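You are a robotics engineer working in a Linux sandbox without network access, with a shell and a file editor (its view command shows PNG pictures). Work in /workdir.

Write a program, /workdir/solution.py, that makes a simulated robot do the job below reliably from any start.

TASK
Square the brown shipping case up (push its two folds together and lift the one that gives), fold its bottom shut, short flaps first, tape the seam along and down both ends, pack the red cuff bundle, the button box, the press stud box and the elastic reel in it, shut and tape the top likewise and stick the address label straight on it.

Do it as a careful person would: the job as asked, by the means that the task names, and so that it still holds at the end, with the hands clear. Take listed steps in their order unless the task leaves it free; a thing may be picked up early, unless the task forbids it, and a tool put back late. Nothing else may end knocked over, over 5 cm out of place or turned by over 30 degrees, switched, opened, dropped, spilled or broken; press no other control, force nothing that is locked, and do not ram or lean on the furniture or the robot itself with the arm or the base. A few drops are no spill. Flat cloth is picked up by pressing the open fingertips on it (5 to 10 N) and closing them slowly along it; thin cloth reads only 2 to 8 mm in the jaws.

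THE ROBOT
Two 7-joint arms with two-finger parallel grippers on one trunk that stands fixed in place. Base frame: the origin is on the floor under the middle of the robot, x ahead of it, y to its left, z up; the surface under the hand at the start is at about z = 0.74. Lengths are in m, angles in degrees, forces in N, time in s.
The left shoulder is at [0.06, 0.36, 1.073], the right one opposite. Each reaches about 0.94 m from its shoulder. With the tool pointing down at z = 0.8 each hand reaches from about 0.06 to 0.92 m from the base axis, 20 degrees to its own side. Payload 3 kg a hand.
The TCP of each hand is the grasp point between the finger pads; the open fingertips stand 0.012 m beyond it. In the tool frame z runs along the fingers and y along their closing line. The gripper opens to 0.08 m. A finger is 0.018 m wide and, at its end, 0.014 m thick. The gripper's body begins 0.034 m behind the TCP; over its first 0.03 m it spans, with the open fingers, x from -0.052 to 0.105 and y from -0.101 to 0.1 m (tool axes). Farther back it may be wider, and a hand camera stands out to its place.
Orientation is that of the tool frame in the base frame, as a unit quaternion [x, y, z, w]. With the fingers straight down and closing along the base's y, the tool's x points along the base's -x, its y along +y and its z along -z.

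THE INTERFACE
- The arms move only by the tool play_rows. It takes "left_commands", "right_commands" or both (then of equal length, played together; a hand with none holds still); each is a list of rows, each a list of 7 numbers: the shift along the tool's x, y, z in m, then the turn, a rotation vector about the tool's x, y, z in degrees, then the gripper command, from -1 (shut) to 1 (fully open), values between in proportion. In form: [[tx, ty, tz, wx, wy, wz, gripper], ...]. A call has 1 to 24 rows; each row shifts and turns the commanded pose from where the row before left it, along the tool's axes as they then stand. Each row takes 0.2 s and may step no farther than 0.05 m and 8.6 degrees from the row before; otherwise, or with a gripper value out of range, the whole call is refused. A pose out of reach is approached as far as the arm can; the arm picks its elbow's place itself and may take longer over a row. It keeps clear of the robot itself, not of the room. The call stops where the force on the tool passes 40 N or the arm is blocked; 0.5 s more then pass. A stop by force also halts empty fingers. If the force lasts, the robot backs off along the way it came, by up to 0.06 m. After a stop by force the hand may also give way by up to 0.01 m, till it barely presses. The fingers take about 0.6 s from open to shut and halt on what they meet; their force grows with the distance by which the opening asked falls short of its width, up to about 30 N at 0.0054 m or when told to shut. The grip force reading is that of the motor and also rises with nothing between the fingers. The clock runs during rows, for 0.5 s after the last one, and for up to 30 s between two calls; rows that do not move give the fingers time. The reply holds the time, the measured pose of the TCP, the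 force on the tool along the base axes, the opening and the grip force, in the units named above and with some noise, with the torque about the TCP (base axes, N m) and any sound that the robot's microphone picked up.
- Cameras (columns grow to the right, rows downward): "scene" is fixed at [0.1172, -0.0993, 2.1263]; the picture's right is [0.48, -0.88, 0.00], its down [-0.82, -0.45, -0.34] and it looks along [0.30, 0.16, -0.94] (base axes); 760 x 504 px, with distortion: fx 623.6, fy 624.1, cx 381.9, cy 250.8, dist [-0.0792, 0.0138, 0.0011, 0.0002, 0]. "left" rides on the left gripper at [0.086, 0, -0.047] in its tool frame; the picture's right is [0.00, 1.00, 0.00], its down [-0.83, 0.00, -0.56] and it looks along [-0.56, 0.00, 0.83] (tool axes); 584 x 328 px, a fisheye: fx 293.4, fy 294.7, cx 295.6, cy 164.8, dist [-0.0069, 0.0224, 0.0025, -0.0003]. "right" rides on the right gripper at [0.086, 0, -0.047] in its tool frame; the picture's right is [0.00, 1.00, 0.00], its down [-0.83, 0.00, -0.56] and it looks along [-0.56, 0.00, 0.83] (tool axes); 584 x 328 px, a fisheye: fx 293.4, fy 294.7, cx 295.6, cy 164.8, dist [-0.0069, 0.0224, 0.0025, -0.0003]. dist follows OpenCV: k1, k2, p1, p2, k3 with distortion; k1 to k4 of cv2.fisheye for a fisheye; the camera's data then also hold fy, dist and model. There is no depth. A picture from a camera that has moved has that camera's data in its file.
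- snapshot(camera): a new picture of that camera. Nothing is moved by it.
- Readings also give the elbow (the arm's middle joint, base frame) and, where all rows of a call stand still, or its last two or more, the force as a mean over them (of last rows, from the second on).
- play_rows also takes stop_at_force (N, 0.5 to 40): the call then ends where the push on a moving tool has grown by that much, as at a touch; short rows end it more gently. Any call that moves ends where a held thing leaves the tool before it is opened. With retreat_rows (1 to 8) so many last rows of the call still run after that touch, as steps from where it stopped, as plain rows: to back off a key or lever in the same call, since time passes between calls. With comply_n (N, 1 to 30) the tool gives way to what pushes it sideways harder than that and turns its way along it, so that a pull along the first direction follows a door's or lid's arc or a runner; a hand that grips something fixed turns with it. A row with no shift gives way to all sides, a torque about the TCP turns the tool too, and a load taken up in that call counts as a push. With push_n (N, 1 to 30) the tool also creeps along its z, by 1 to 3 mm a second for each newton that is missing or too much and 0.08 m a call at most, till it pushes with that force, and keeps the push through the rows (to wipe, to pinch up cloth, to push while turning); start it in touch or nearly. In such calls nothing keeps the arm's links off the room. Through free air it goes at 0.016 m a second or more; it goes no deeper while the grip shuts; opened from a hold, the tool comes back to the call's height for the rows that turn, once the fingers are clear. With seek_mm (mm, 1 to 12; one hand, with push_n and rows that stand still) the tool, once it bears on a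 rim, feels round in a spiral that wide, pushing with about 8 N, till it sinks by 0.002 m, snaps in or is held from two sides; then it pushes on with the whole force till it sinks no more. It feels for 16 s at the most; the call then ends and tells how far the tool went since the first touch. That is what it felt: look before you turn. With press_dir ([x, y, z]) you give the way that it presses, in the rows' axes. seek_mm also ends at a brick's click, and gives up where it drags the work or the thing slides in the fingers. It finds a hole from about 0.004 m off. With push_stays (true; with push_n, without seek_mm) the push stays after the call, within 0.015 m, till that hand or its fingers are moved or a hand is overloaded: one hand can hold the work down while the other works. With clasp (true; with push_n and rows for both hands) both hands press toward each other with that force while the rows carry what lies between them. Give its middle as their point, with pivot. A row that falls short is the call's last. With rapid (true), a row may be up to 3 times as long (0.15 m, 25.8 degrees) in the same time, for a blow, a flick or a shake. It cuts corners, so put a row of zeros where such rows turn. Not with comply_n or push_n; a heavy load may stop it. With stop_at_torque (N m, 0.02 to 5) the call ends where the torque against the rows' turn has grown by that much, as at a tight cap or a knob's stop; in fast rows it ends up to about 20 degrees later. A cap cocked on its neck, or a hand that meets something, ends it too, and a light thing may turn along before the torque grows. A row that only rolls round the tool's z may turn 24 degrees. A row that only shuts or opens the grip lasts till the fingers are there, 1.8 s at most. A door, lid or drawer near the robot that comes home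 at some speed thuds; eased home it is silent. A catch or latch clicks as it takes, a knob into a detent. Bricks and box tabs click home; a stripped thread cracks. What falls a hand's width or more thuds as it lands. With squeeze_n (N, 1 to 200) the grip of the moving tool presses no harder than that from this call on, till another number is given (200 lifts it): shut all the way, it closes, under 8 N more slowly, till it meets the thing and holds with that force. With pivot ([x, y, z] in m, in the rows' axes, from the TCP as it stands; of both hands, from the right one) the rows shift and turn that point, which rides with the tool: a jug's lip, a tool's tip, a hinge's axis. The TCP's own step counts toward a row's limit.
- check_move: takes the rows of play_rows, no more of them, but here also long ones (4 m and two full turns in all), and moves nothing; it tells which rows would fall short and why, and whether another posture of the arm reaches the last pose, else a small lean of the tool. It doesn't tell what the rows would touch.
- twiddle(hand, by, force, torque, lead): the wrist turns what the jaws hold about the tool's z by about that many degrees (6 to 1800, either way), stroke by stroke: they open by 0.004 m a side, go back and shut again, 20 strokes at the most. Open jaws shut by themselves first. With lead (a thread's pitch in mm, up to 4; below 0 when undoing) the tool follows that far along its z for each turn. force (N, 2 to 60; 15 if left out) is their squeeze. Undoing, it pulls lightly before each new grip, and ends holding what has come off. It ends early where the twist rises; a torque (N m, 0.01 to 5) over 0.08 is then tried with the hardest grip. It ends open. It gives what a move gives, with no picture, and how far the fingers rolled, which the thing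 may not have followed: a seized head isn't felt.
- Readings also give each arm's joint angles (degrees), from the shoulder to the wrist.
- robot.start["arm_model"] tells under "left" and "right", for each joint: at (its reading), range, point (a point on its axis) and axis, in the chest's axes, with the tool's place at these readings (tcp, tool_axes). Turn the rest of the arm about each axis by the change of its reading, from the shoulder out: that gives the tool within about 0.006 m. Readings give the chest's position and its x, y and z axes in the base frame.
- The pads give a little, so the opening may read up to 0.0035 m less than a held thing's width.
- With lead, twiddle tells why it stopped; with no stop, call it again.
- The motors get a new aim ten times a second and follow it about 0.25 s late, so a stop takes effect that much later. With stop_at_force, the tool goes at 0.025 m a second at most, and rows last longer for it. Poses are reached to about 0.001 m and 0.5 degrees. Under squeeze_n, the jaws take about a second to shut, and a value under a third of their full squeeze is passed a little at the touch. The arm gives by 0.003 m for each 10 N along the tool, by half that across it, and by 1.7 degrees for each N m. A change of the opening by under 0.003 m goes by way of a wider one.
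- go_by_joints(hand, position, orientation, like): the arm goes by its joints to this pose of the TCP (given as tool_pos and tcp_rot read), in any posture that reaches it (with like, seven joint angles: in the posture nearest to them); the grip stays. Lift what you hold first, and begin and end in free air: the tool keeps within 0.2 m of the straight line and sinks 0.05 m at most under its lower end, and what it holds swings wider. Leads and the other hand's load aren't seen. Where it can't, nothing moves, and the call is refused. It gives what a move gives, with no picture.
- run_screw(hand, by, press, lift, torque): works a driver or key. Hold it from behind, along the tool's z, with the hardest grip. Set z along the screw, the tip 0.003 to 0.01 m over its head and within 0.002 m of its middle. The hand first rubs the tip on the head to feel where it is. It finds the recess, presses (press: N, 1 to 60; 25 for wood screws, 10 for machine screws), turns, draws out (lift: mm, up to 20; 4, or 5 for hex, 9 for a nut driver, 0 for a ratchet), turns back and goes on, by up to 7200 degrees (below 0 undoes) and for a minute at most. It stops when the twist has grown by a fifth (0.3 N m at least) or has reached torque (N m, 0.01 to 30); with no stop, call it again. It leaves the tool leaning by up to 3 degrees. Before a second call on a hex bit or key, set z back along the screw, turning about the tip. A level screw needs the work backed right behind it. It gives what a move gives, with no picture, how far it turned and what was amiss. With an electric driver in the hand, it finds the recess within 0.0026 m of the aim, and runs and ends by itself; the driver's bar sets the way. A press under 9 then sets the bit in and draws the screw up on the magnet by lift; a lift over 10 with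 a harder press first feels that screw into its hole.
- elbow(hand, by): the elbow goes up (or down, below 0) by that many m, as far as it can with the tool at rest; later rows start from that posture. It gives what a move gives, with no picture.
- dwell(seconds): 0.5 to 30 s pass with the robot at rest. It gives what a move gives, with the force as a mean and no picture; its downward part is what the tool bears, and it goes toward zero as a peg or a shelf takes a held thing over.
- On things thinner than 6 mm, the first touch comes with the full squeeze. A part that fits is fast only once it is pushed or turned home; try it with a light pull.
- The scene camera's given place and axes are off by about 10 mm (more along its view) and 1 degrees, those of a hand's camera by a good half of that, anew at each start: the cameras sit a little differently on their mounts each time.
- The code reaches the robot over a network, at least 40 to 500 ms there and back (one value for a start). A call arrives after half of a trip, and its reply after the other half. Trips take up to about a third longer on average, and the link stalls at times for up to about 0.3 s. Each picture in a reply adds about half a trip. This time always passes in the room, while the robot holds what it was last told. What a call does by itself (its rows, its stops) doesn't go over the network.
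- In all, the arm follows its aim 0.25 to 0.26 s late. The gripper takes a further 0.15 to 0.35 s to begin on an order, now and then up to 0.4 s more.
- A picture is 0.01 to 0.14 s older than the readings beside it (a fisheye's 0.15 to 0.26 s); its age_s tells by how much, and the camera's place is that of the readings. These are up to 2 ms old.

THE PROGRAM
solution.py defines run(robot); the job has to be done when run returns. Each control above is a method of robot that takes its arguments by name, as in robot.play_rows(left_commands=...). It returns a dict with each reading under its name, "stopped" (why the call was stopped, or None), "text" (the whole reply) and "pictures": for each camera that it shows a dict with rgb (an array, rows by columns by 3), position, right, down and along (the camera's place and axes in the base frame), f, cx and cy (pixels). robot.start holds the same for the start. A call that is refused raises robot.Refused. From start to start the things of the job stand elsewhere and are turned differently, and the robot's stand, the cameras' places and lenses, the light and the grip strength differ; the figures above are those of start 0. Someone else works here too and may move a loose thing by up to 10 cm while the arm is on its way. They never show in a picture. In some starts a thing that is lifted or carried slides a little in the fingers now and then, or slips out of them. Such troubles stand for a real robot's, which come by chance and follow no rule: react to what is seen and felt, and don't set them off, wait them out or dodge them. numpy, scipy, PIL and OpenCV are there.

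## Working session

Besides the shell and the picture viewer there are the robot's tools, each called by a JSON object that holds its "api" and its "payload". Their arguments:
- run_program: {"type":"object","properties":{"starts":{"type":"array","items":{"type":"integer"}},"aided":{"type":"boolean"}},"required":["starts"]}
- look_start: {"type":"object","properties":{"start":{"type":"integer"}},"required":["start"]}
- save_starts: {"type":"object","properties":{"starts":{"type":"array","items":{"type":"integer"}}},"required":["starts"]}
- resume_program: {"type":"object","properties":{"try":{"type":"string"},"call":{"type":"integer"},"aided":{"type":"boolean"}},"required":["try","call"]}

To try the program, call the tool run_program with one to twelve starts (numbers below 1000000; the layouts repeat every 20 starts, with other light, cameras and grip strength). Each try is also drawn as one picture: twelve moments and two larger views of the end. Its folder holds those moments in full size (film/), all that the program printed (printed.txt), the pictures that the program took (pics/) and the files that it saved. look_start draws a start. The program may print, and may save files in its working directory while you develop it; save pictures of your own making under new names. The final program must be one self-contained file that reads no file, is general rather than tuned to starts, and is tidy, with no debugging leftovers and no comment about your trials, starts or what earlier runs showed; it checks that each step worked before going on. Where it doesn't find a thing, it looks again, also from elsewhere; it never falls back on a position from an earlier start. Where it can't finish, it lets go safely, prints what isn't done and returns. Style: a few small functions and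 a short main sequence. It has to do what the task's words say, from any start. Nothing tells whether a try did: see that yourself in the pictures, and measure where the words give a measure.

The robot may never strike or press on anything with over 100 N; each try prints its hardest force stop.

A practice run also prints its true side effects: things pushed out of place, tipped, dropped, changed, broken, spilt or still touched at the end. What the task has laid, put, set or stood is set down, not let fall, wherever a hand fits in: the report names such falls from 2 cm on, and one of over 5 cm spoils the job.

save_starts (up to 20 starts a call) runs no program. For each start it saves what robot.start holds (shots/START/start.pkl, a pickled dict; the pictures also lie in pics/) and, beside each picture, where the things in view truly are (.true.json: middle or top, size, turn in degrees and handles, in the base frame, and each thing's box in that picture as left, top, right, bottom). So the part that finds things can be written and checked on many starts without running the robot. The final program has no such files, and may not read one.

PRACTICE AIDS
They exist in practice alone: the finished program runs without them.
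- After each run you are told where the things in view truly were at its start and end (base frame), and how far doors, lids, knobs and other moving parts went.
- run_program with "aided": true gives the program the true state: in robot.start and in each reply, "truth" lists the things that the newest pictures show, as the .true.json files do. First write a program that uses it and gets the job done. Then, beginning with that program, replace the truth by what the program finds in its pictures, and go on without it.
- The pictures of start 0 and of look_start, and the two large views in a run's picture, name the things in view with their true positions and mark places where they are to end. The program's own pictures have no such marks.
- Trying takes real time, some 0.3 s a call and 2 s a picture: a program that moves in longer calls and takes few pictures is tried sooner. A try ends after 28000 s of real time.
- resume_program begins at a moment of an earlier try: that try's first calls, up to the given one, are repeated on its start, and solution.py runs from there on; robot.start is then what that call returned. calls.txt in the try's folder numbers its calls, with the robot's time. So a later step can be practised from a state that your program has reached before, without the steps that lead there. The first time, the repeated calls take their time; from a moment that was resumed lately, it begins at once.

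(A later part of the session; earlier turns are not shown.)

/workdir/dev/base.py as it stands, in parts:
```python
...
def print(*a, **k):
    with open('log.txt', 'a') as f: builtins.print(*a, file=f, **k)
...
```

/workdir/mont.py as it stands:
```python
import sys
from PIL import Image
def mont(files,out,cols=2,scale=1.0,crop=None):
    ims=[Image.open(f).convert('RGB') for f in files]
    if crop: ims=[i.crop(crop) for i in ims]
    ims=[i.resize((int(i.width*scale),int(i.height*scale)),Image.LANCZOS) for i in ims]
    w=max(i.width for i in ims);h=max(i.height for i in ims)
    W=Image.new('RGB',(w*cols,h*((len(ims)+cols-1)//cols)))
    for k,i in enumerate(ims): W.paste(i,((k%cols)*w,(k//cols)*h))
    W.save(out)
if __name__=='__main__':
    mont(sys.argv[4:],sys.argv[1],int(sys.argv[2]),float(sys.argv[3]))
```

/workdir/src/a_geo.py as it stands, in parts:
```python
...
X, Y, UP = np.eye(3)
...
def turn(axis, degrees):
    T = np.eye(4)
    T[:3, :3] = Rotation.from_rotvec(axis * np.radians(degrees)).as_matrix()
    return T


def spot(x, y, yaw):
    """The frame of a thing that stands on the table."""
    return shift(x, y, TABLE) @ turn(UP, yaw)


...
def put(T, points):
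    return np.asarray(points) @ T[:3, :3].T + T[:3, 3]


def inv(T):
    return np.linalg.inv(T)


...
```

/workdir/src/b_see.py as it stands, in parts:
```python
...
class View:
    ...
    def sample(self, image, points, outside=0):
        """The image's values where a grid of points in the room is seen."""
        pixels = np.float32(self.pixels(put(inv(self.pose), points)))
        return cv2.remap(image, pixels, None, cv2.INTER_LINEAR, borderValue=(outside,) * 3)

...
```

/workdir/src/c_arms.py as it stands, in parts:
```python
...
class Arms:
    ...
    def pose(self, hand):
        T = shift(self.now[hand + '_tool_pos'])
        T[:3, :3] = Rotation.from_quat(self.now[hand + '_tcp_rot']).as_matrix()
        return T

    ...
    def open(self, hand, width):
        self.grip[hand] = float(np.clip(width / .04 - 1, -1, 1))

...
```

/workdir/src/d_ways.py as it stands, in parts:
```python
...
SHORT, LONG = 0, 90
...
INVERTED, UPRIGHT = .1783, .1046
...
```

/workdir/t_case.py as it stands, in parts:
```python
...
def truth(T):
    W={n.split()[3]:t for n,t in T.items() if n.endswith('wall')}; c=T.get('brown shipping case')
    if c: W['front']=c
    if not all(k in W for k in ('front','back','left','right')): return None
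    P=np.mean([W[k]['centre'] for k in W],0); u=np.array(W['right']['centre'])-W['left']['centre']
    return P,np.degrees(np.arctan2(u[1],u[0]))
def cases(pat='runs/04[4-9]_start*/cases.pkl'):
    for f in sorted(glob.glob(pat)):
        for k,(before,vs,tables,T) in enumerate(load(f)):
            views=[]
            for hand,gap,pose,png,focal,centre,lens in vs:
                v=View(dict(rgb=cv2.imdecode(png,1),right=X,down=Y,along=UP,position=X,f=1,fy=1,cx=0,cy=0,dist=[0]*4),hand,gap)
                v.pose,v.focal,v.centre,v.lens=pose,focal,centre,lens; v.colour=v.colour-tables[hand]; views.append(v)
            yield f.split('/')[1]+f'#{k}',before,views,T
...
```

```bash
cd /workdir && for s in 40 55 49; do echo "== $s"; awk '/^#8/,/^#9/' runs/048_start$s/log.txt | cut -c1-150 | grep -v "edges\|best"; done; ls runs/048_start40/pics | tail -50 | tr '\n' ' '; cat t_gun.py
```

```text
== 40
#8 tape the seam (call 116, t 299)
  case [  0.5901  -0.0468 -44.75  ] skew 89 flaps 86 46 moved 0 err [ 1.0159 -0.137 ] 0.2 |  fbof=45.9 babof=46.4 lbof=86.7 rbof=86.8 baw=90.2
  case [   0.6265    0.0381 -179.875 ] skew 89 flaps 87 45 moved 1 err [-0.9981  0.8772] 0.1 |  fbof=44.9 babof=45.4 lbof=87 rbof=87.1 baw=90.6
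  refit tape gun tint 1.00 [0.    0.001 0.   ]
  refit tape gun tint 0.97 [0.002 0.001 0.   ]
    roll [ 0.     6.    -0.05  -0.002] 0 [] call 156
    roll [ 0.     6.    -0.05  -0.002] 1.5 [] call 157
    roll [ 0.     6.    -0.05  -0.002] 3 [] call 158
    roll [ 0.     6.    -0.05  -0.002] 5 [] call 159
    roll [ 0.     6.    -0.05  -0.002] 8 ['rip'] call 160
    roll [ 0.     6.    -0.05  -0.002] 9 [] call 161
    roll [ 0.     6.    -0.01  -0.002] 12 ['rip'] call 162
    roll [ 0.     6.    -0.01   0.004]  [] call 163
    roll [90.     7.    -0.1    0.006]  [] call 164
    roll [90.     7.    -0.04  -0.004]  ['rip', 'rip'] call 170
    roll [90.     7.     0.102 -0.004]  ['rip', 'rip', 'rip', 'rip', 'rip'] call 180
    roll [90.     7.     0.104  0.005]  [] call 181
    roll [180.     80.      0.015   0.007]  [] call 183
    roll [180.     80.      0.055  -0.01 ]  ['rip'] call 194
    roll [180.     50.      0.055  -0.009]  [] call 195
    roll [180.     45.      0.055  -0.01 ]  [] call 196
    roll [180.     42.      0.055  -0.01 ]  [] call 197
    roll [180.     39.      0.055  -0.01 ]  [] call 198
    roll [180.     36.      0.055  -0.01 ]  [] call 199
    roll [180.     32.      0.055  -0.01 ]  [] call 200
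    roll [180.     41.      0.05    0.025]  [] call 201
TAPE TROUBLE the tape did not go down the end
  end view 214
  no end view a pose was out of reach
#9 turn the case over (call 218, t 480)
== 55
#8 tape the seam (call 105, t 279)
  case [ 0.5996  0.0229 45.    ] skew 92 flaps 88 48 moved 2 err [ 0.6629 -0.8397] 0.0 |  fbof=46.8 babof=48 rbof=86.9 lbof=86.7 baw=90.2
  case [  0.6405   0.0616 179.5   ] skew 91 flaps 85 46 moved 3 err [-3.0032  0.3488] -0.5 |  fbof=45.9 babof=46.9 lbof=87.1 rbof=87 baw=89.6 batf=1.8
  refit tape gun tint 1.00 [ 0.0014 -0.      0.    ]
  refit tape gun tint 0.98 [-0.0009  0.0003  0.    ]
    roll [ 0.     6.    -0.05  -0.002] 0 [] call 145
    roll [ 0.     6.    -0.05  -0.002] 1.5 ['rip'] call 146
    roll [ 0.     6.    -0.05  -0.002] 2.5 [] call 147
    roll [ 0.     6.    -0.01  -0.002] 5.5 ['rip'] call 148
    roll [ 0.     6.    -0.01   0.004]  [] call 149
    roll [90.     7.    -0.1    0.006]  [] call 150
    roll [90.     7.    -0.04  -0.005]  ['rip', 'rip'] call 155
    roll [90.     7.     0.102 -0.005]  ['rip', 'rip', 'rip', 'rip', 'rip'] call 165
    roll [90.     7.     0.104  0.004]  [] call 166
    roll [180.     80.      0.015   0.007]  [] call 168
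    roll [180.     80.      0.055  -0.006]  ['rip'] call 175
    roll [180.     50.      0.055  -0.005]  [] call 176
    roll [180.     45.      0.055  -0.006]  [] call 177
    roll [180.     42.      0.055  -0.006]  [] call 178
    roll [180.     39.      0.055  -0.006]  ['snap'] call 179
    roll [180.     41.      0.05    0.025]  [] call 180
  end view 193
  no end view a pose was out of reach
#9 turn the case over (call 197, t 448)
== 49
#8 tape the seam (call 117, t 290)
  case [ 0.5838  0.0574 44.75  ] skew 90 flaps 88 46 moved 1 err [-0.2212  0.0432] -0.2 |  fbof=45.7 babof=46.9 rbof=86.9 lbof=86.8 baw=90.3
  case [   0.6284    0.0991 -179.75  ] skew 90 flaps 88 45 moved 2 err [-1.3731  0.4435] 0.2 |  fbof=44.5 babof=45.2 rbof=86.5 lbof=86.5 baw=90.1 batf
  refit tape gun tint 1.00 [ 0.0005  0.0005 -0.375 ]
  refit tape gun tint 0.97 [-0.0009 -0.0001 -0.    ]
    roll [ 0.     6.    -0.05  -0.002] 0 [] call 157
    roll [ 0.     6.    -0.05  -0.002] 1.5 ['rip'] call 158
    roll [ 0.     6.    -0.05  -0.002] 2.5 [] call 159
    roll [ 0.     6.    -0.01  -0.002] 5.5 ['rip'] call 160
    roll [ 0.     6.    -0.01   0.004]  [] call 161
    roll [90.     7.    -0.1    0.006]  [] call 162
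    roll [90.     7.    -0.04  -0.005]  ['rip', 'rip'] call 167
    roll [90.     7.     0.102 -0.005]  ['rip', 'rip', 'rip', 'rip', 'rip'] call 177
    roll [90.     7.     0.104  0.004]  [] call 178
    roll [180.     80.      0.015   0.007]  [] call 180
    roll [180.     80.      0.055  -0.006]  ['rip'] call 187
    roll [180.     50.      0.055  -0.005]  [] call 188
    roll [180.     45.      0.055  -0.006]  [] call 189
    roll [180.     42.      0.055  -0.006]  [] call 190
    roll [180.     39.      0.055  -0.006]  [] call 191
    roll [180.     36.      0.055  -0.006]  [] call 192
    roll [180.     32.      0.055  -0.006]  [] call 193
    roll [180.     41.      0.05    0.025]  [] call 194
TAPE TROUBLE the tape did not go down the end
  end view 207
  no end view a pose was out of reach
#9 turn the case over (call 211, t 454)
110_right.json 110_right.png 122_left.json 122_left.png 123_right.json 123_right.png 137_left.json 137_left.png 138_right.json 138_right.png 149_left.json 149_left.png 150_right.json 150_right.png 162_left.json 162_left.png 163_right.json 163_right.png 169_right.json 169_right.png 172_right.json 172_right.png 250_right.json 250_right.png 259_left.json 259_left.png 260_right.json 260_right.png 271_left.json 271_left.png 272_right.json 272_right.png 299_left.json 299_left.png 300_right.json 300_right.png 311_left.json 311_left.png 312_right.json 312_right.png 322_left.json 322_left.png 323_right.json 323_right.png 329_left.json 329_left.png 345_left.json 345_left.png 346_scene.json 346_scene.png import sys,pickle,glob
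exec(''.join(open(f).read() for f in sorted(glob.glob('src/[a-g]*.py'))))
np.set_printoptions(precision=1,suppress=True,linewidth=170)
def load(f):
    o=open(f,'rb'); L=[]
    while True:
        try: L.append(pickle.load(o))
        except EOFError: return L
run,a,b=sys.argv[1],int(sys.argv[2]),int(sys.argv[3]); case=spot(*map(float,sys.argv[4:7])); top=float(sys.argv[7])
for n,name,kw,r in load(f'runs/{run}/joints.pkl'):
    if not a<=n<=b or not ('right_commands' in kw or name=='dwell'): continue
    T=shift(r['right_tool_pos']); T[:3,:3]=Rotation.from_quat(r['right_tcp_rot']).as_matrix()
    G=T@inv(GUN_GRIP); C=inv(case); g=C@G
    com=put(G,(-.12,.056,0))-T[:3,3]; F=np.array(r['right_force'])-(0,0,-4.1); M=np.array(r['right_ft_torque'])-np.cross(com,(0,0,-4.1))
    Mr=M-np.cross(G[:3,3]-T[:3,3],F); F,M,Mr=(C[:3,:3]@v for v in (F,M,Mr))
    lean=np.degrees(np.arctan2(-g[0,0],-g[2,0]))
    print(n,f"roller {(g[:3,3]-(0,0,top))*1000} lean {lean:.1f} F {F} My {M[1]:.2f} about roller {Mr[1]:.2f} gap {r['right_finger_gap']*1000:.1f}",[l for l in r['text'].split('\n') if l.startswith('heard')])
```

```bash
cd /workdir && sed -i 's/inv(GUN_GRIP)/inv(gun_grip())/' t_gun.py && python t_gun.py 048_start40 154 206 .6265 .0381 -179.875 .1783 | cut -c1-150; python t_gun.py 048_start55 164 184 .6405 .0616 179.5 .1783| cut -c1-150; python t_gun.py 048_start49 176 199 .6284 .0991 -179.75 .1783| cut -c1-150
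```

```text
156 roller [-125.3    0.5  -48.4] lean 6.7 F [-2.4  0.5  0.1] My 0.47 about roller 0.00 gap 21.9 []
157 roller [-120.9    0.5  -48.3] lean 5.6 F [-3.2 -0.6 -0.3] My 0.61 about roller -0.02 gap 22.2 []
158 roller [-115.7    0.5  -47.8] lean 3.9 F [-3.8  0.1 -0.2] My 0.61 about roller -0.14 gap 22.7 []
159 roller [-110.     0.8  -47.5] lean 2.2 F [-3.9  0.4  0.1] My 0.69 about roller -0.07 gap 23.3 []
160 roller [-100.3    1.1  -45.8] lean -0.6 F [-3.7 -0.3  0.3] My 0.71 about roller 0.01 gap 24.5 ['heard: rip']
161 roller [-96.2   0.9 -45.6] lean -1.8 F [-4.1 -0.5 -0.3] My 0.67 about roller -0.13 gap 24.7 []
162 roller [-86.9   2.8  -3.1] lean -4.8 F [-3.7 -0.3 -0.3] My 0.64 about roller -0.08 gap 26.0 ['heard: rip']
163 roller [-126.8    1.2   -9.1] lean 5.7 F [0.  0.6 0.3] My 0.03 about roller 0.03 gap 22.1 []
164 roller [-97.9   0.5  17.3] lean 6.8 F [ 0.2 -0.2 -0.3] My 0.02 about roller 0.06 gap 22.1 []
165 roller [-97.9   0.4  17.2] lean 6.8 F [0.  0.5 0.2] My 0.04 about roller 0.04 gap 21.9 []
166 roller [-97.8   0.9  12.5] lean 6.8 F [0.9 1.  0. ] My -0.03 about roller 0.15 gap 21.9 ['heard: rip']
167 roller [-98.1   0.7  12.3] lean 7.0 F [-0.4 -0.2  6.5] My 0.06 about roller 0.04 gap 21.9 []
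168 roller [-97.7   1.2  12.3] lean 7.0 F [-0.2  0.1  6.5] My 0.05 about roller 0.07 gap 21.9 []
169 roller [-98.    1.2  12.3] lean 7.1 F [-1.5 -0.3  9. ] My 0.05 about roller -0.16 gap 21.9 []
170 roller [-39.6   1.1  12.1] lean 7.3 F [-1.6 -0.6 10.2] My 0.18 about roller -0.05 gap 22.3 ['heard: rip, rip']
174 roller [-39.2   1.6  12.2] lean 7.2 F [-1.  -0.6 11.2] My 0.02 about roller -0.08 gap 21.8 []
179 roller [77.8  1.7 11.9] lean 7.7 F [-1.4  0.8 13.8] My 0.20 about roller 0.02 gap 21.8 ['heard: rip, rip, rip, rip']
180 roller [102.4   2.4  12.1] lean 7.4 F [-1.1 -1.  10.6] My 0.22 about roller 0.09 gap 21.8 ['heard: rip']
181 roller [107.6   1.4  17.6] lean 6.9 F [-0.3 -0.6 -0.3] My 0.02 about roller -0.04 gap 21.8 []
182 roller [131.6   2.3  11. ] lean 54.9 F [ 0.2 -0.4  1.1] My -0.04 about roller -0.17 gap 22.0 []
183 roller [134.9   1.9 -13.6] lean 79.9 F [-0.4  0.5 -0.1] My -0.03 about roller -0.04 gap 22.0 []
184 roller [135.4   1.7 -14.3] lean 79.9 F [ 0.9 -0.   0.2] My -0.01 about roller 0.01 gap 22.0 []
185 roller [130.1   2.4 -13.6] lean 79.9 F [-0.3  0.  -0.1] My 0.01 about roller 0.01 gap 22.0 []
186 roller [127.5   2.1 -14.2] lean 79.9 F [ 0.3 -0.7 -0.3] My -0.01 about roller 0.07 gap 22.0 []
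187 roller [126.2   0.8 -15.4] lean 79.6 F [ 3.8 -0.5  1.3] My -0.23 about roller -0.21 gap 22.0 ['heard: rip']
188 roller [125.9   0.8 -15. ] lean 79.6 F [ 4.5 -0.5  0.7] My -0.19 about roller -0.02 gap 22.0 []
189 roller [124.3   1.2 -15.2] lean 79.6 F [ 4.2 -0.7  2.1] My -0.26 about roller -0.36 gap 22.3 ['heard: rip']
190 roller [123.3   0.9 -15.4] lean 79.5 F [ 4.  -0.4 -0.2] My -0.24 about roller 0.07 gap 22.6 []
191 roller [122.4   0.8 -15.9] lean 79.5 F [ 4.  -0.   0.7] My -0.29 about roller -0.15 gap 22.8 []
192 roller [121.5   0.8 -15.7] lean 79.5 F [ 5.2 -1.1  0.1] My -0.25 about roller 0.08 gap 22.8 []
193 roller [120.8   1.  -16.2] lean 79.4 F [ 5.7 -1.1  0.5] My -0.29 about roller 0.00 gap 22.8 []
194 roller [120.2   2.7 -55.3] lean 79.6 F [ 3.  -0.6  0.2] My -0.19 about roller -0.02 gap 23.2 ['heard: rip']
195 roller [119.    1.5 -53.9] lean 50.3 F [-0.7  0.1 -0.5] My -0.01 about roller -0.05 gap 23.5 []
196 roller [117.9   1.9 -53.9] lean 45.3 F [-0.2 -0.3 -0.8] My 0.03 about roller 0.09 gap 23.5 []
197 roller [117.7   1.  -53.6] lean 42.4 F [ 0.6  0.3 -0.4] My 0.01 about roller 0.15 gap 23.5 []
198 roller [118.4   1.8 -54.2] lean 39.2 F [-0.1  0.8  0.8] My -0.01 about roller -0.10 gap 23.5 []
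199 roller [119.9   1.8 -54.3] lean 35.9 F [ 1.8 -0.5  1.6] My -0.16 about roller 0.02 gap 23.4 []
200 roller [121.1   2.5 -53.6] lean 31.5 F [ 5.2 -0.6  4.4] My -0.39 about roller 0.23 gap 24.1 []
201 roller [153.8   1.8 -50.4] lean 41.0 F [-0.2 -0.9  0.5] My 0.03 about roller -0.06 gap 23.5 []
202 roller [149.2   2.9  99.8] lean 25.1 F [ 0.1 -0.   0.3] My 0.00 about roller 0.01 gap 22.4 ['heard: snap']
204 roller [-63.7 553.  132.3] lean 89.7 F [-0.3 -0.1 -0.1] My -0.00 about roller 0.02 gap 22.1 []
205 roller [ -64.2  552.7 -128.9] lean 89.9 F [-0.9  0.2  1.5] My -0.02 about roller -0.30 gap 22.1 []
206 roller [ -64.4  552.9 -148. ] lean 90.3 F [-0.2 -1.1  1.2] My 0.28 about roller 0.05 gap 22.1 []
164 roller [81.2  2.7  9.4] lean 6.9 F [-0.1 -0.5  3.5] My 0.02 about roller 0.03 gap 22.1 ['heard: rip, rip, rip, rip']
165 roller [105.1   3.1   9.4] lean 7.2 F [-1.   0.6  6.9] My 0.09 about roller -0.05 gap 22.1 ['heard: rip']
166 roller [107.8   2.4  17.6] lean 6.9 F [-0.1  0.1  0.1] My -0.01 about roller -0.03 gap 22.1 []
167 roller [132.8   1.7  10.8] lean 54.5 F [-0.   0.2  0. ] My 0.01 about roller 0.01 gap 22.1 []
168 roller [135.3   2.1 -13.9] lean 79.9 F [ 0.  -0.8  0.5] My 0.06 about roller -0.03 gap 22.1 []
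169 roller [135.2   2.1 -14. ] lean 79.9 F [-0.4 -0.8  0.7] My 0.02 about roller -0.13 gap 22.1 []
170 roller [129.1   2.1 -14.2] lean 79.9 F [-0.2  0.3 -0.7] My 0.01 about roller 0.13 gap 22.1 []
171 roller [127.7   1.5 -14.2] lean 79.9 F [0.4 0.7 0.8] My -0.01 about roller -0.13 gap 22.1 []
172 roller [125.9   1.1 -14.1] lean 79.9 F [-0.3 -0.  -0.4] My -0.03 about roller 0.02 gap 22.1 []
173 roller [124.9   1.5 -15.4] lean 79.5 F [3.2 0.1 0.1] My -0.20 about roller -0.00 gap 22.1 []
174 roller [124.4   1.9 -15.5] lean 79.4 F [ 5.3 -0.5  0.5] My -0.24 about roller 0.03 gap 22.1 ['heard: rip']
175 roller [124.5   3.9 -53.5] lean 79.7 F [ 3.1 -0.8 -0.6] My -0.16 about roller 0.16 gap 22.1 ['heard: rip']
176 roller [124.6   0.6 -55.1] lean 50.0 F [-0.7  0.6  0.6] My 0.03 about roller -0.15 gap 22.2 []
177 roller [122.4   3.  -54.3] lean 45.0 F [-0.5  0.1  0.3] My -0.00 about roller -0.12 gap 22.2 []
178 roller [122.6   2.3 -54.1] lean 42.0 F [-0.4  0.1  0.6] My 0.03 about roller -0.10 gap 22.2 []
179 roller [123.8   2.4 -54.5] lean 38.7 F [2.7 0.2 0.5] My -0.25 about roller 0.17 gap 22.2 ['heard: snap']
180 roller [154.1   3.9 -48.5] lean 41.0 F [ 0.6 -0.1  0.6] My -0.01 about roller 0.03 gap 22.2 []
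181 roller [146.9   2.4 104.5] lean 25.1 F [-0.4 -0.   0.1] My 0.01 about roller -0.07 gap 21.7 []
183 roller [-119.3  401.3  234.5] lean 89.8 F [0.5 0.3 0.1] My 0.02 about roller -0.00 gap 22.0 []
184 roller [-115.5  404.3 -129.9] lean 89.8 F [ 0.1 -0.3 -0.9] My 0.01 about roller 0.18 gap 22.0 []
176 roller [78.7  1.2 11. ] lean 7.5 F [-1.3  0.   8.6] My 0.13 about roller -0.06 gap 21.9 ['heard: rip, rip, rip, rip']
177 roller [103.    1.8  11.2] lean 7.5 F [-0.3 -0.1  7.5] My 0.07 about roller 0.07 gap 21.9 ['heard: rip']
178 roller [106.6   0.5  16.5] lean 7.1 F [-0.2  0.4  0.2] My 0.00 about roller -0.04 gap 21.9 []
179 roller [130.8   0.6  10.6] lean 54.9 F [ 0.3  0.4 -0.4] My 0.01 about roller 0.11 gap 21.9 []
180 roller [135.5   1.7 -14.7] lean 79.7 F [ 0.9 -0.  -0.2] My -0.01 about roller 0.09 gap 21.9 []
181 roller [135.7   1.6 -14.6] lean 79.7 F [-0.5  0.5  0.3] My -0.03 about roller -0.12 gap 21.9 []
182 roller [129.6   1.7 -14.8] lean 79.7 F [0.5 0.7 0.3] My -0.02 about roller -0.04 gap 21.9 []
183 roller [127.8   1.7 -14.9] lean 79.7 F [-0.3 -0.2 -0.4] My 0.00 about roller 0.06 gap 21.9 []
184 roller [126.1   1.3 -14.5] lean 79.7 F [-0.5  0.1  0. ] My -0.01 about roller -0.04 gap 21.9 []
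185 roller [125.6   0.4 -15.5] lean 79.5 F [ 4.1  0.4 -0.3] My -0.25 about roller 0.08 gap 21.9 ['heard: rip']
186 roller [125.3  -0.2 -15.5] lean 79.4 F [5.6 0.2 0.1] My -0.32 about roller 0.04 gap 21.9 []
187 roller [124.9   0.5 -55.9] lean 79.5 F [ 5.5 -0.1  0.5] My -0.33 about roller -0.05 gap 21.9 ['heard: rip']
188 roller [121.7   1.  -52.4] lean 50.4 F [1.4 0.7 0.3] My 0.03 about roller 0.20 gap 22.3 []
189 roller [119.9   0.8 -52.1] lean 45.5 F [-0.4 -0.5 -0.3] My 0.03 about roller 0.00 gap 22.3 []
190 roller [121.9   0.9 -52.9] lean 42.1 F [ 0.4 -0.1  0.5] My 0.01 about roller 0.02 gap 22.3 []
191 roller [120.9  -0.3 -53. ] lean 39.3 F [-0.1 -0.8 -0.9] My 0.01 about roller 0.08 gap 22.3 []
192 roller [121.1   1.4 -52.8] lean 36.2 F [-0.3  0.1 -0.2] My -0.02 about roller -0.05 gap 22.3 []
193 roller [125.6  -0.6 -53.2] lean 31.3 F [5.8 0.1 3.7] My -0.38 about roller 0.40 gap 22.3 []
194 roller [152.6   1.3 -48.3] lean 41.1 F [ 0.2 -0.6 -0.2] My 0.01 about roller 0.06 gap 22.3 []
195 roller [146.    1.  101.3] lean 25.4 F [ 0.4  0.8 -0.8] My 0.03 about roller 0.15 gap 22.5 ['heard: snap']
197 roller [-54.3 484.9 133.4] lean 89.8 F [0.  0.6 1.3] My 0.01 about roller -0.24 gap 21.8 []
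198 roller [ -54.7  481.7 -128.8] lean 90.0 F [-0.5  0.4  0.7] My -0.04 about roller -0.16 gap 21.8 []
199 roller [ -53.5  482.5 -146.6] lean 90.8 F [1.1 0.2 1.4] My 0.30 about roller 0.02 gap 21.8 []
```

```bash
cd /workdir && for s in 40 55 49; do ls runs/048_start$s/pics/*right.png | awk -F/ '{print $NF}' | tr '\n' ' '; echo; done; ls runs/048_start40/film
```

```text
000_right.png 008_right.png 013_right.png 017_right.png 024_right.png 031_right.png 040_right.png 059_right.png 093_right.png 110_right.png 123_right.png 138_right.png 150_right.png 163_right.png 169_right.png 172_right.png 250_right.png 260_right.png 272_right.png 300_right.png 312_right.png 323_right.png 
000_right.png 008_right.png 013_right.png 017_right.png 025_right.png 043_right.png 080_right.png 097_right.png 110_right.png 125_right.png 138_right.png 151_right.png 157_right.png 160_right.png 228_right.png 238_right.png 251_right.png 278_right.png 290_right.png 302_right.png 
000_right.png 008_right.png 013_right.png 017_right.png 024_right.png 031_right.png 039_right.png 058_right.png 094_right.png 111_right.png 124_right.png 139_right.png 151_right.png 164_right.png 170_right.png 173_right.png 243_right.png 252_right.png 265_right.png 292_right.png 304_right.png 316_right.png 
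00_0s.png
01_38s.png
02_62s.png
03_89s.png
04_121s.png
05_163s.png
06_219s.png
07_311s.png
08_390s.png
09_484s.png
10_600s.png
11_666s.png
```

```bash
cd /workdir && python mont.py /tmp/m.png 3 1 runs/048_start40/pics/{250_right,259_left,260_right}.png runs/048_start55/pics/{228_right,237_left,238_right}.png runs/048_start49/pics/{243_right,251_left,252_right}.png
```

```text
(no output)
```

View /tmp/m.png

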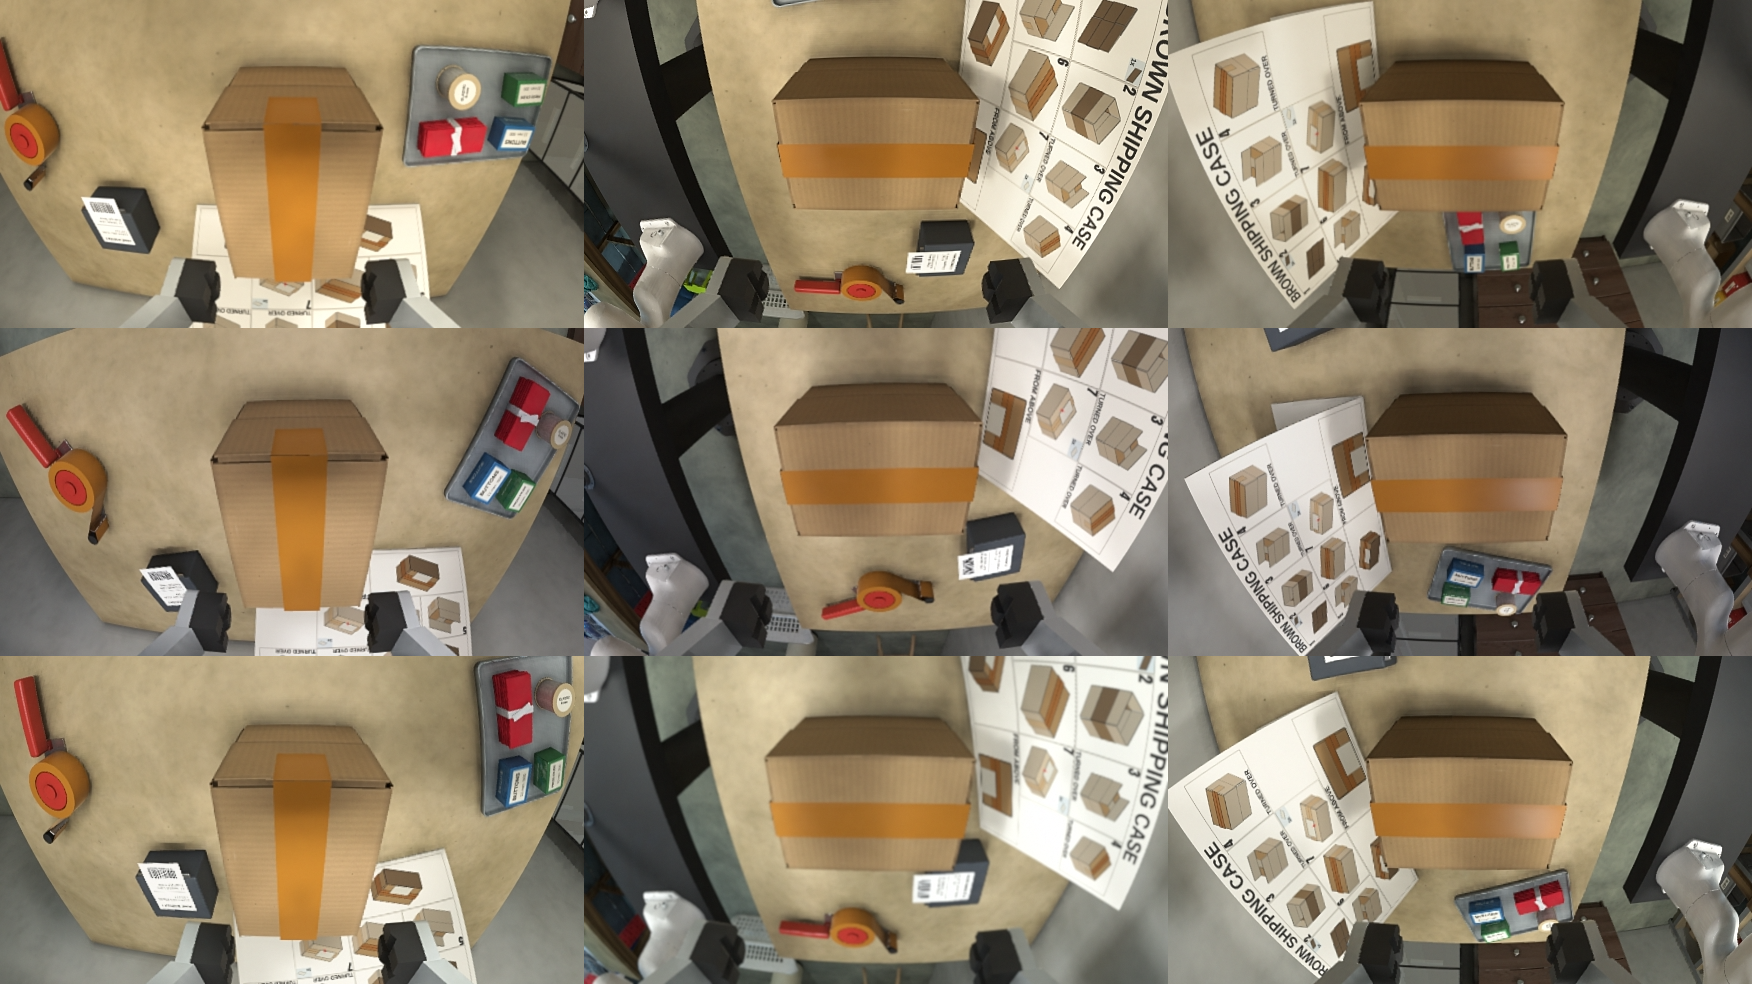

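```bash
cd /workdir && cat t_case.py | head -40; python - <<'E'
import json,glob
print(open('/workdir/runs/048_start40/pics/250_right.json').read()[:900])
E
```

```text
import sys,pickle,glob
exec(''.join(open(f).read() for f in sorted(glob.glob('/workdir/src/[a-g]*.py'))))
np.set_printoptions(precision=1,suppress=True,linewidth=170)
def load(f):
    o=open(f,'rb'); L=[]
    while True:
        try: L.append(pickle.load(o))
        except EOFError: return L
def truth(T):
    W={n.split()[3]:t for n,t in T.items() if n.endswith('wall')}; c=T.get('brown shipping case')
    if c: W['front']=c
    if not all(k in W for k in ('front','back','left','right')): return None
    P=np.mean([W[k]['centre'] for k in W],0); u=np.array(W['right']['centre'])-W['left']['centre']
    return P,np.degrees(np.arctan2(u[1],u[0]))
def cases(pat='runs/04[4-9]_start*/cases.pkl'):
    for f in sorted(glob.glob(pat)):
        for k,(before,vs,tables,T) in enumerate(load(f)):
            views=[]
            for hand,gap,pose,png,focal,centre,lens in vs:
                v=View(dict(rgb=cv2.imdecode(png,1),right=X,down=Y,along=UP,position=X,f=1,fy=1,cx=0,cy=0,dist=[0]*4),hand,gap)
                v.pose,v.focal,v.centre,v.lens=pose,focal,centre,lens; v.colour=v.colour-tables[hand]; views.append(v)
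            yield f.split('/')[1]+f'#{k}',before,views,T
def overlay(v,solids,img=None,col=(0,255,0)):
    img=v.rgb.copy() if img is None else img
    for s in solids:
        for i in range(len(s)):
            for j in range(i):
                if len(s)==8 and bin(i^j).count('1')==1:
                    p=v.pixels(put(inv(v.pose),np.linspace(s[i],s[j],8))); cv2.polylines(img,[np.int32(p*16)],False,col,1,cv2.LINE_AA,4)
    return img
if __name__=='__main__':
    for name,before,views,T in cases():
        t=truth(T); print(name,planar(before[0]).round(3).tolist(),before[1:],t and (t[0].round(4).tolist(),round(t[1],1)),{n.split('case ')[-1]:x['now'] for n,x in T.items() if 'now' in x and abs(x['now'])>3})
{"position": [0.4055, 0.0366, 1.1355], "right": [-0.0007, 1.0, 0.001], "down": [0.826, -0.0001, 0.5637], "along": [0.5637, 0.0012, -0.826], "f": 293.4, "cx": 295.6, "cy": 164.8, "fy": 294.7, "dist": [-0.0069, 0.0224, 0.0025, -0.0003], "model": "fisheye", "age_s": 0.214}
```

```bash
cd /workdir && cat > t_tail.py <<'E'
"""t_tail.py RUN...: straightened end walls from every find_case view that faces one (after the first taping)"""
import sys
names=sys.argv[1:]; sys.argv=sys.argv[:1]
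from t_case import *
rows=[]
for run in names:
    tiles=[]
    for name,before,views,T in cases(f'runs/{run}/cases.pkl'):
        t=truth(T); top=before[1]
        if t is None or not (before[3][LONG]==90 or top==UPRIGHT): continue
        C=spot(*t[0][:2],t[1])
        for v in views:
            for side in (0,180):
                S=C@turn(UP,side); eye=put(inv(S),v.pose[:3,3])
                if eye[0]<.17: continue
                z,y=np.mgrid[top+.01:top-.11:-.0005,-.06:.06:.0005]
                img=v.sample(v.rgb,put(S,np.dstack([np.full_like(y,.114),y,z])))
                for d in range(0,101,10): cv2.line(img,(0,20+2*d),(12 if d%50 else 30,20+2*d),(255,255,255),1)
                cv2.putText(img,f"{name.split('start')[1]} {side}",(40,232),0,.5,(255,255,255)); tiles.append(img)
    if tiles: rows.append(np.hstack((tiles+[np.zeros_like(tiles[0])]*7)[:7]))
cv2.imwrite('/tmp/m.png',np.vstack(rows)[...,::-1])
E
python t_tail.py 048_start40 048_start55 048_start49
```

```text
(no output)
```

View /tmp/m.png

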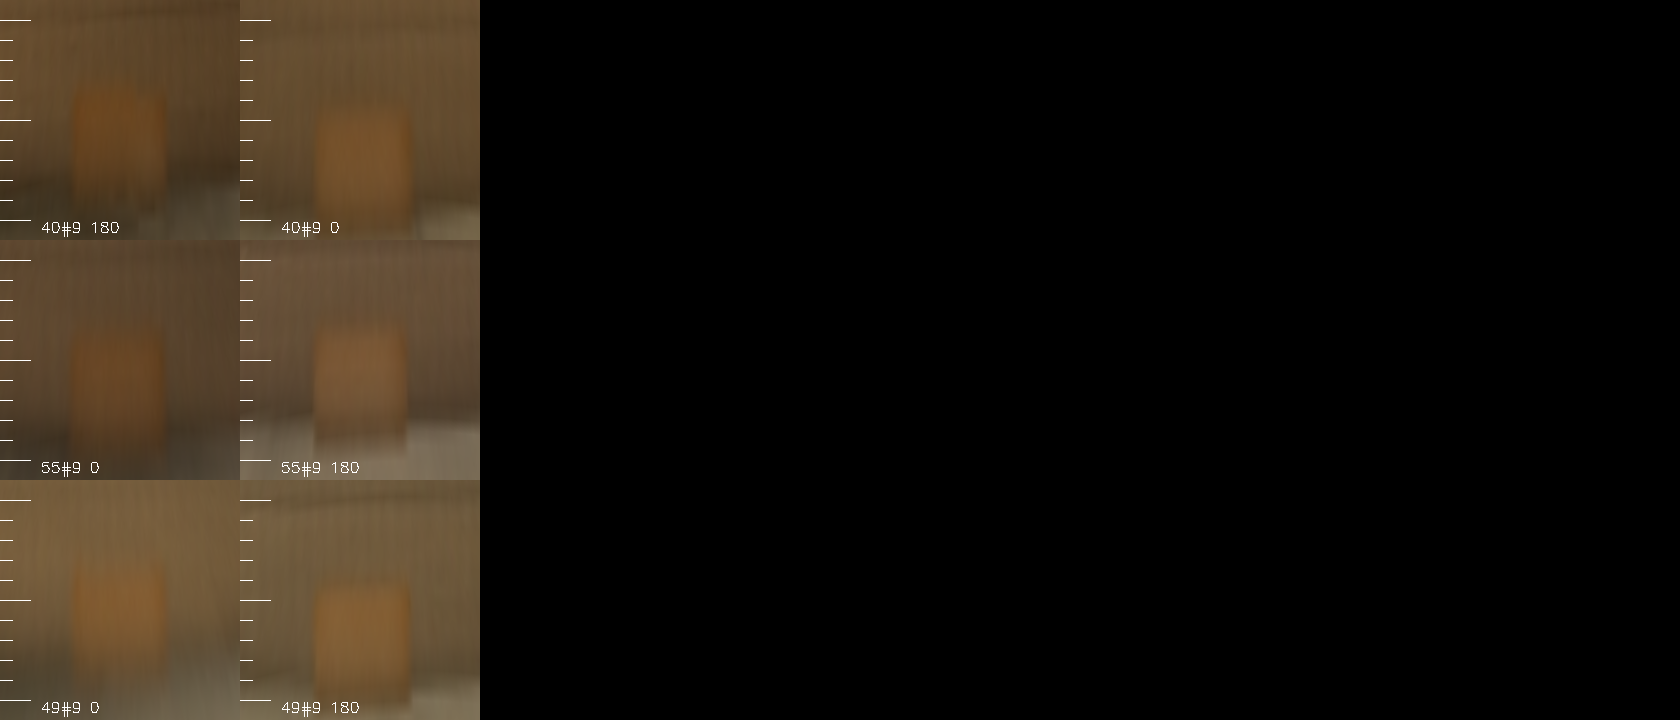

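```bash
cd /workdir
echo 45; cut -c1-200 runs/048_start45/log.txt; tail -8 runs/048_start45/trace.txt | cut -c1-260; echo 47; cut -c1-220 runs/048_start47/log.txt | head -24; echo 53; cut -c1-240 runs/048_start53/log.txt; ls runs/048_start47/film runs/048_start45/film
```

```text
45
#0 find the things (call 0, t 0)
#1 open the case (call 15, t 16)
  best of 210: [  0.4587  -0.0631 -94.375 ] -5 cpu 0
  best of 819: [  0.5387  -0.0431 -94.375 ] 6 cpu 1
  refit shipping case tint 0.96 [ 0.0003 -0.001  -0.25  ]
#2 stand the case up (call 35, t 72)
  best of 250: [  0.586   -0.0959 -90.    ] 2 cpu 0
#3 square the case (call 46, t 100)
TROUBLE stopped in row 9 (left hand): the force on the tool passed its limit at 40 N (the readings are from after the stop); the commanded pose is now the measured one call 48 ['square_case:1094', 'go
end 48 106.2 grip 0.0 21.4
45 99s stand_case:1077 r [ 0.662 -0.056  0.983] F[ 0.6  0.2 -1. ] T0.06 g0.0034 m72 stopped in row 3 (right hand): the force on the tool changed by as much as was asked; the commanded pose now lies on the row's line, as far along as t
46 100s stand_case:1078 r [ 0.662 -0.056  0.982] F[0.1 1.4 1.3] T0.16 g0.0034 m72
#3 square the case (call 46, t 100)
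47 104s by_joints:515<swing:529 l [0.663 0.228 1.11 ] F[0.3 0.  0. ] T0.03 g0.0 m64
48 106s square_case:1094 l [0.664 0.227 0.907] F[ 0.6  1.2 -0.4] T0.01 g0.0 m62 stopped in row 9 (left hand): the force on the tool passed its limit at 40 N (the readings are from after the stop); the commanded pose is now the mea
TROUBLE stopped in row 9 (left hand): the force on the tool passed its limit at 40 N (the readings are from after the stop); the commanded pose is now the measured one call 48 ['square_case:1094', 'go:476', 'move:472']
end 48 106.2 grip 0.0 21.4
49 snap scene []   case [0.617, 0.061, 0.867] -90.0 89; baw=164
47
#0 find the things (call 0, t 0)
#1 open the case (call 15, t 16)
  best of 189: [  0.4634  -0.1585 -78.    ] -2 cpu 0
  refit shipping case tint 0.99 [ 0.0036 -0.0022  0.25  ]
  refit shipping case tint 0.99 [-0.0007  0.0022  0.625 ]
  best of 609: [   0.564    -0.1414 -105.    ] -3 cpu 0
  refit shipping case tint 0.98 [-0.0013  0.0039 -1.    ]
#2 stand the case up (call 47, t 93)
  best of 250: [   0.594   -0.205 -105.   ] -5 cpu 0
#3 square the case (call 58, t 121)
    edges [99. -1.  0. -7. -0.] 0.55
  case [   0.5907   -0.2115 -103.5   ] skew 99 flaps -0 -4 moved 10 err [-2.0125 -0.2553] -0.5 |  babof=-7.6 rw=98.3
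#4 move the case (call 75, t 162)
  best of 692: [  0.594  -0.165 -45.   ] 6 cpu 2
  best of 16: ('right', 180, 180, 0) 14 cpu 0
#5 spread the long flaps (call 83, t 184)
    edges [85.  0. -2. -5. -2.] 0.48
  case [  0.6109  -0.1784 -44.375 ] skew 85 flaps -1 -3 moved 22 err [2.0113 2.0553] 0.6 |  babof=-7.6 lw=85.8
#6 fold the short flaps (call 94, t 207)
  REFUSED 97 go_by_joints it found no way there; nothing moved left [ 0.54 -0.11  1.15] [40. 20.  6. 79. -2. 81.  1.] [28.2, 23.5, 4.8, 81.0, 15.9, 79.6, -105.2]
  REFUSED 98 go_by_joints it found no way there; nothing moved left [ 0.54 -0.11  1.15] [40. 20.  6. 79. -2. 81.  1.] [28.2, 23.5, 4.8, 81.0, 15.9, 79.6, -105.2]
  REFUSED 100 go_by_joints it found no way there; nothing moved left [ 0.54 -0.11  1.15] [40. 20.  6. 79. -2. 81.  1.] [-2.8, -20.6, -4.5, 130.1, -1.4, 70.2, -6.7]
    edges [ 87.  -0.   1. -58. -57.] 0.44
  case [  0.5959  -0.1863 -44.375 ] skew 87 flaps 1 -57 moved 17 err [-2.297   0.1135] -0.4 |  babof=-55.7 fbof=-57.9 lw=85.6
53
#0 find the things (call 0, t 0)
#1 open the case (call 15, t 14)
  best of 189: [  0.603   -0.0023 -72.75  ] -7 cpu 0
  best of 777: [   0.563    -0.0423 -105.    ] 10 cpu 1
  refit shipping case tint 0.98 [ 0.0003 -0.0014  0.25  ]
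#2 stand the case up (call 35, t 70)
  best of 250: [   0.614    -0.1374 -105.    ] 10 cpu 0
#3 square the case (call 46, t 98)
    edges [95. -1.  1. -8. -1.] 0.52
  case [   0.6173   -0.1502 -100.375 ] skew 95 flaps 0 -4 moved 16 err [-1.8788  0.4531] -0.4 |  babof=-8.2 lw=95
#4 move the case (call 63, t 139)
  best of 692: [  0.614    0.0226 -60.    ] -10 cpu 7
  best of 16: ('right', 180, 180, 0) 15 cpu 0
#5 spread the long flaps (call 71, t 166)
  REFUSED 74 go_by_joints it found no way there; nothing moved left [0.68 0.08 1.15] [  17.   23.    9.   75.   -3.   82. -124.] [-2.4, -20.7, -4.7, 130.2, -1.9, 70.4, -6.2]
  REFUSED 75 go_by_joints it found no way there; nothing moved left [0.68 0.08 1.15] [  17.   23.    9.   75.   -3.   82. -124.] [-2.4, -20.7, -4.7, 130.2, -1.9, 70.4, -6.2]
  REFUSED 77 go_by_joints it found no way there; nothing moved left [0.68 0.08 1.15] [  17.   23.    9.   75.   -3.   82. -124.] [-2.4, -20.7, -4.7, 130.2, -1.9, 70.3, -6.2]
    edges [86. -3.  1. -6. -1.] 0.50
  case [  0.6218   0.0143 -60.    ] skew 86 flaps -1 -4 moved 11 err [-1.7794  2.5429] 0.0 |  babof=-8.2 baw=93.7
#6 fold the short flaps (call 86, t 190)
    edges [ 88.  -1.   1. -57. -57.] 0.49
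  case [  0.6141   0.0091 -60.75  ] skew 88 flaps 0 -57 moved 9 err [-2.0897 -0.4057] -0.8 |  babof=-55.7 fbof=-57.2 lw=86.7
#7 fold the long flaps (call 98, t 246)
  REFUSED 101 go_by_joints it found no way there; nothing moved right [ 0.52 -0.04  1.15] [-55.  -1.  89. 106.   1.  74.   5.] [8.9, 23.2, 12.3, 83.2, 20.3, 79.0, -103.7]
  REFUSED 102 go_by_joints it found no way there; nothing moved right [ 0.52 -0.04  1.15] [-55.  -1.  89. 106.   1.  74.   5.] [8.9, 23.2, 12.3, 83.2, 20.3, 79.0, -103.7]
  REFUSED 104 go_by_joints it found no way there; nothing moved right [ 0.52 -0.04  1.15] [-55.  -1.  89. 106.   1.  74.   5.] [-3.0, -20.6, -4.3, 130.1, -1.6, 70.5, -6.4]
  case [  0.6141   0.0091 -60.75  ] skew 88 flaps 83 -57 moved 0 err [-0.7809 -1.1386] 0.2 |  lbof=85.1 rbof=82.1 babof=-55.6 fbof=-57.1 lw=89.1
TROUBLE a pose was out of reach call 105 ['fold:1143', 'spy_find:1426', 'find_case:886', 'swing:535', 'go:476', 'move:472']
end 105 256.0 grip 0.0 0.0
runs/048_start45/film:
00_0s.png
01_5s.png
02_17s.png
03_33s.png
04_45s.png
05_54s.png
06_71s.png
07_76s.png
08_91s.png
09_96s.png
10_106s.png
11_107s.png

runs/048_start47/film:
00_0s.png
01_16s.png
02_45s.png
03_57s.png
04_77s.png
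05_98s.png
06_118s.png
07_146s.png
08_180s.png
09_204s.png
10_263s.png
11_287s.png
```

```bash
cd /workdir && python mont.py /tmp/m.png 4 .6 runs/048_start47/film/*.png && python mont.py /tmp/m2.png 2 1 $(ls runs/048_start45/film/*.png | tail -1) $(ls runs/048_start45/pics/*scene.png | tail -1)
```

```text
(no output)
```

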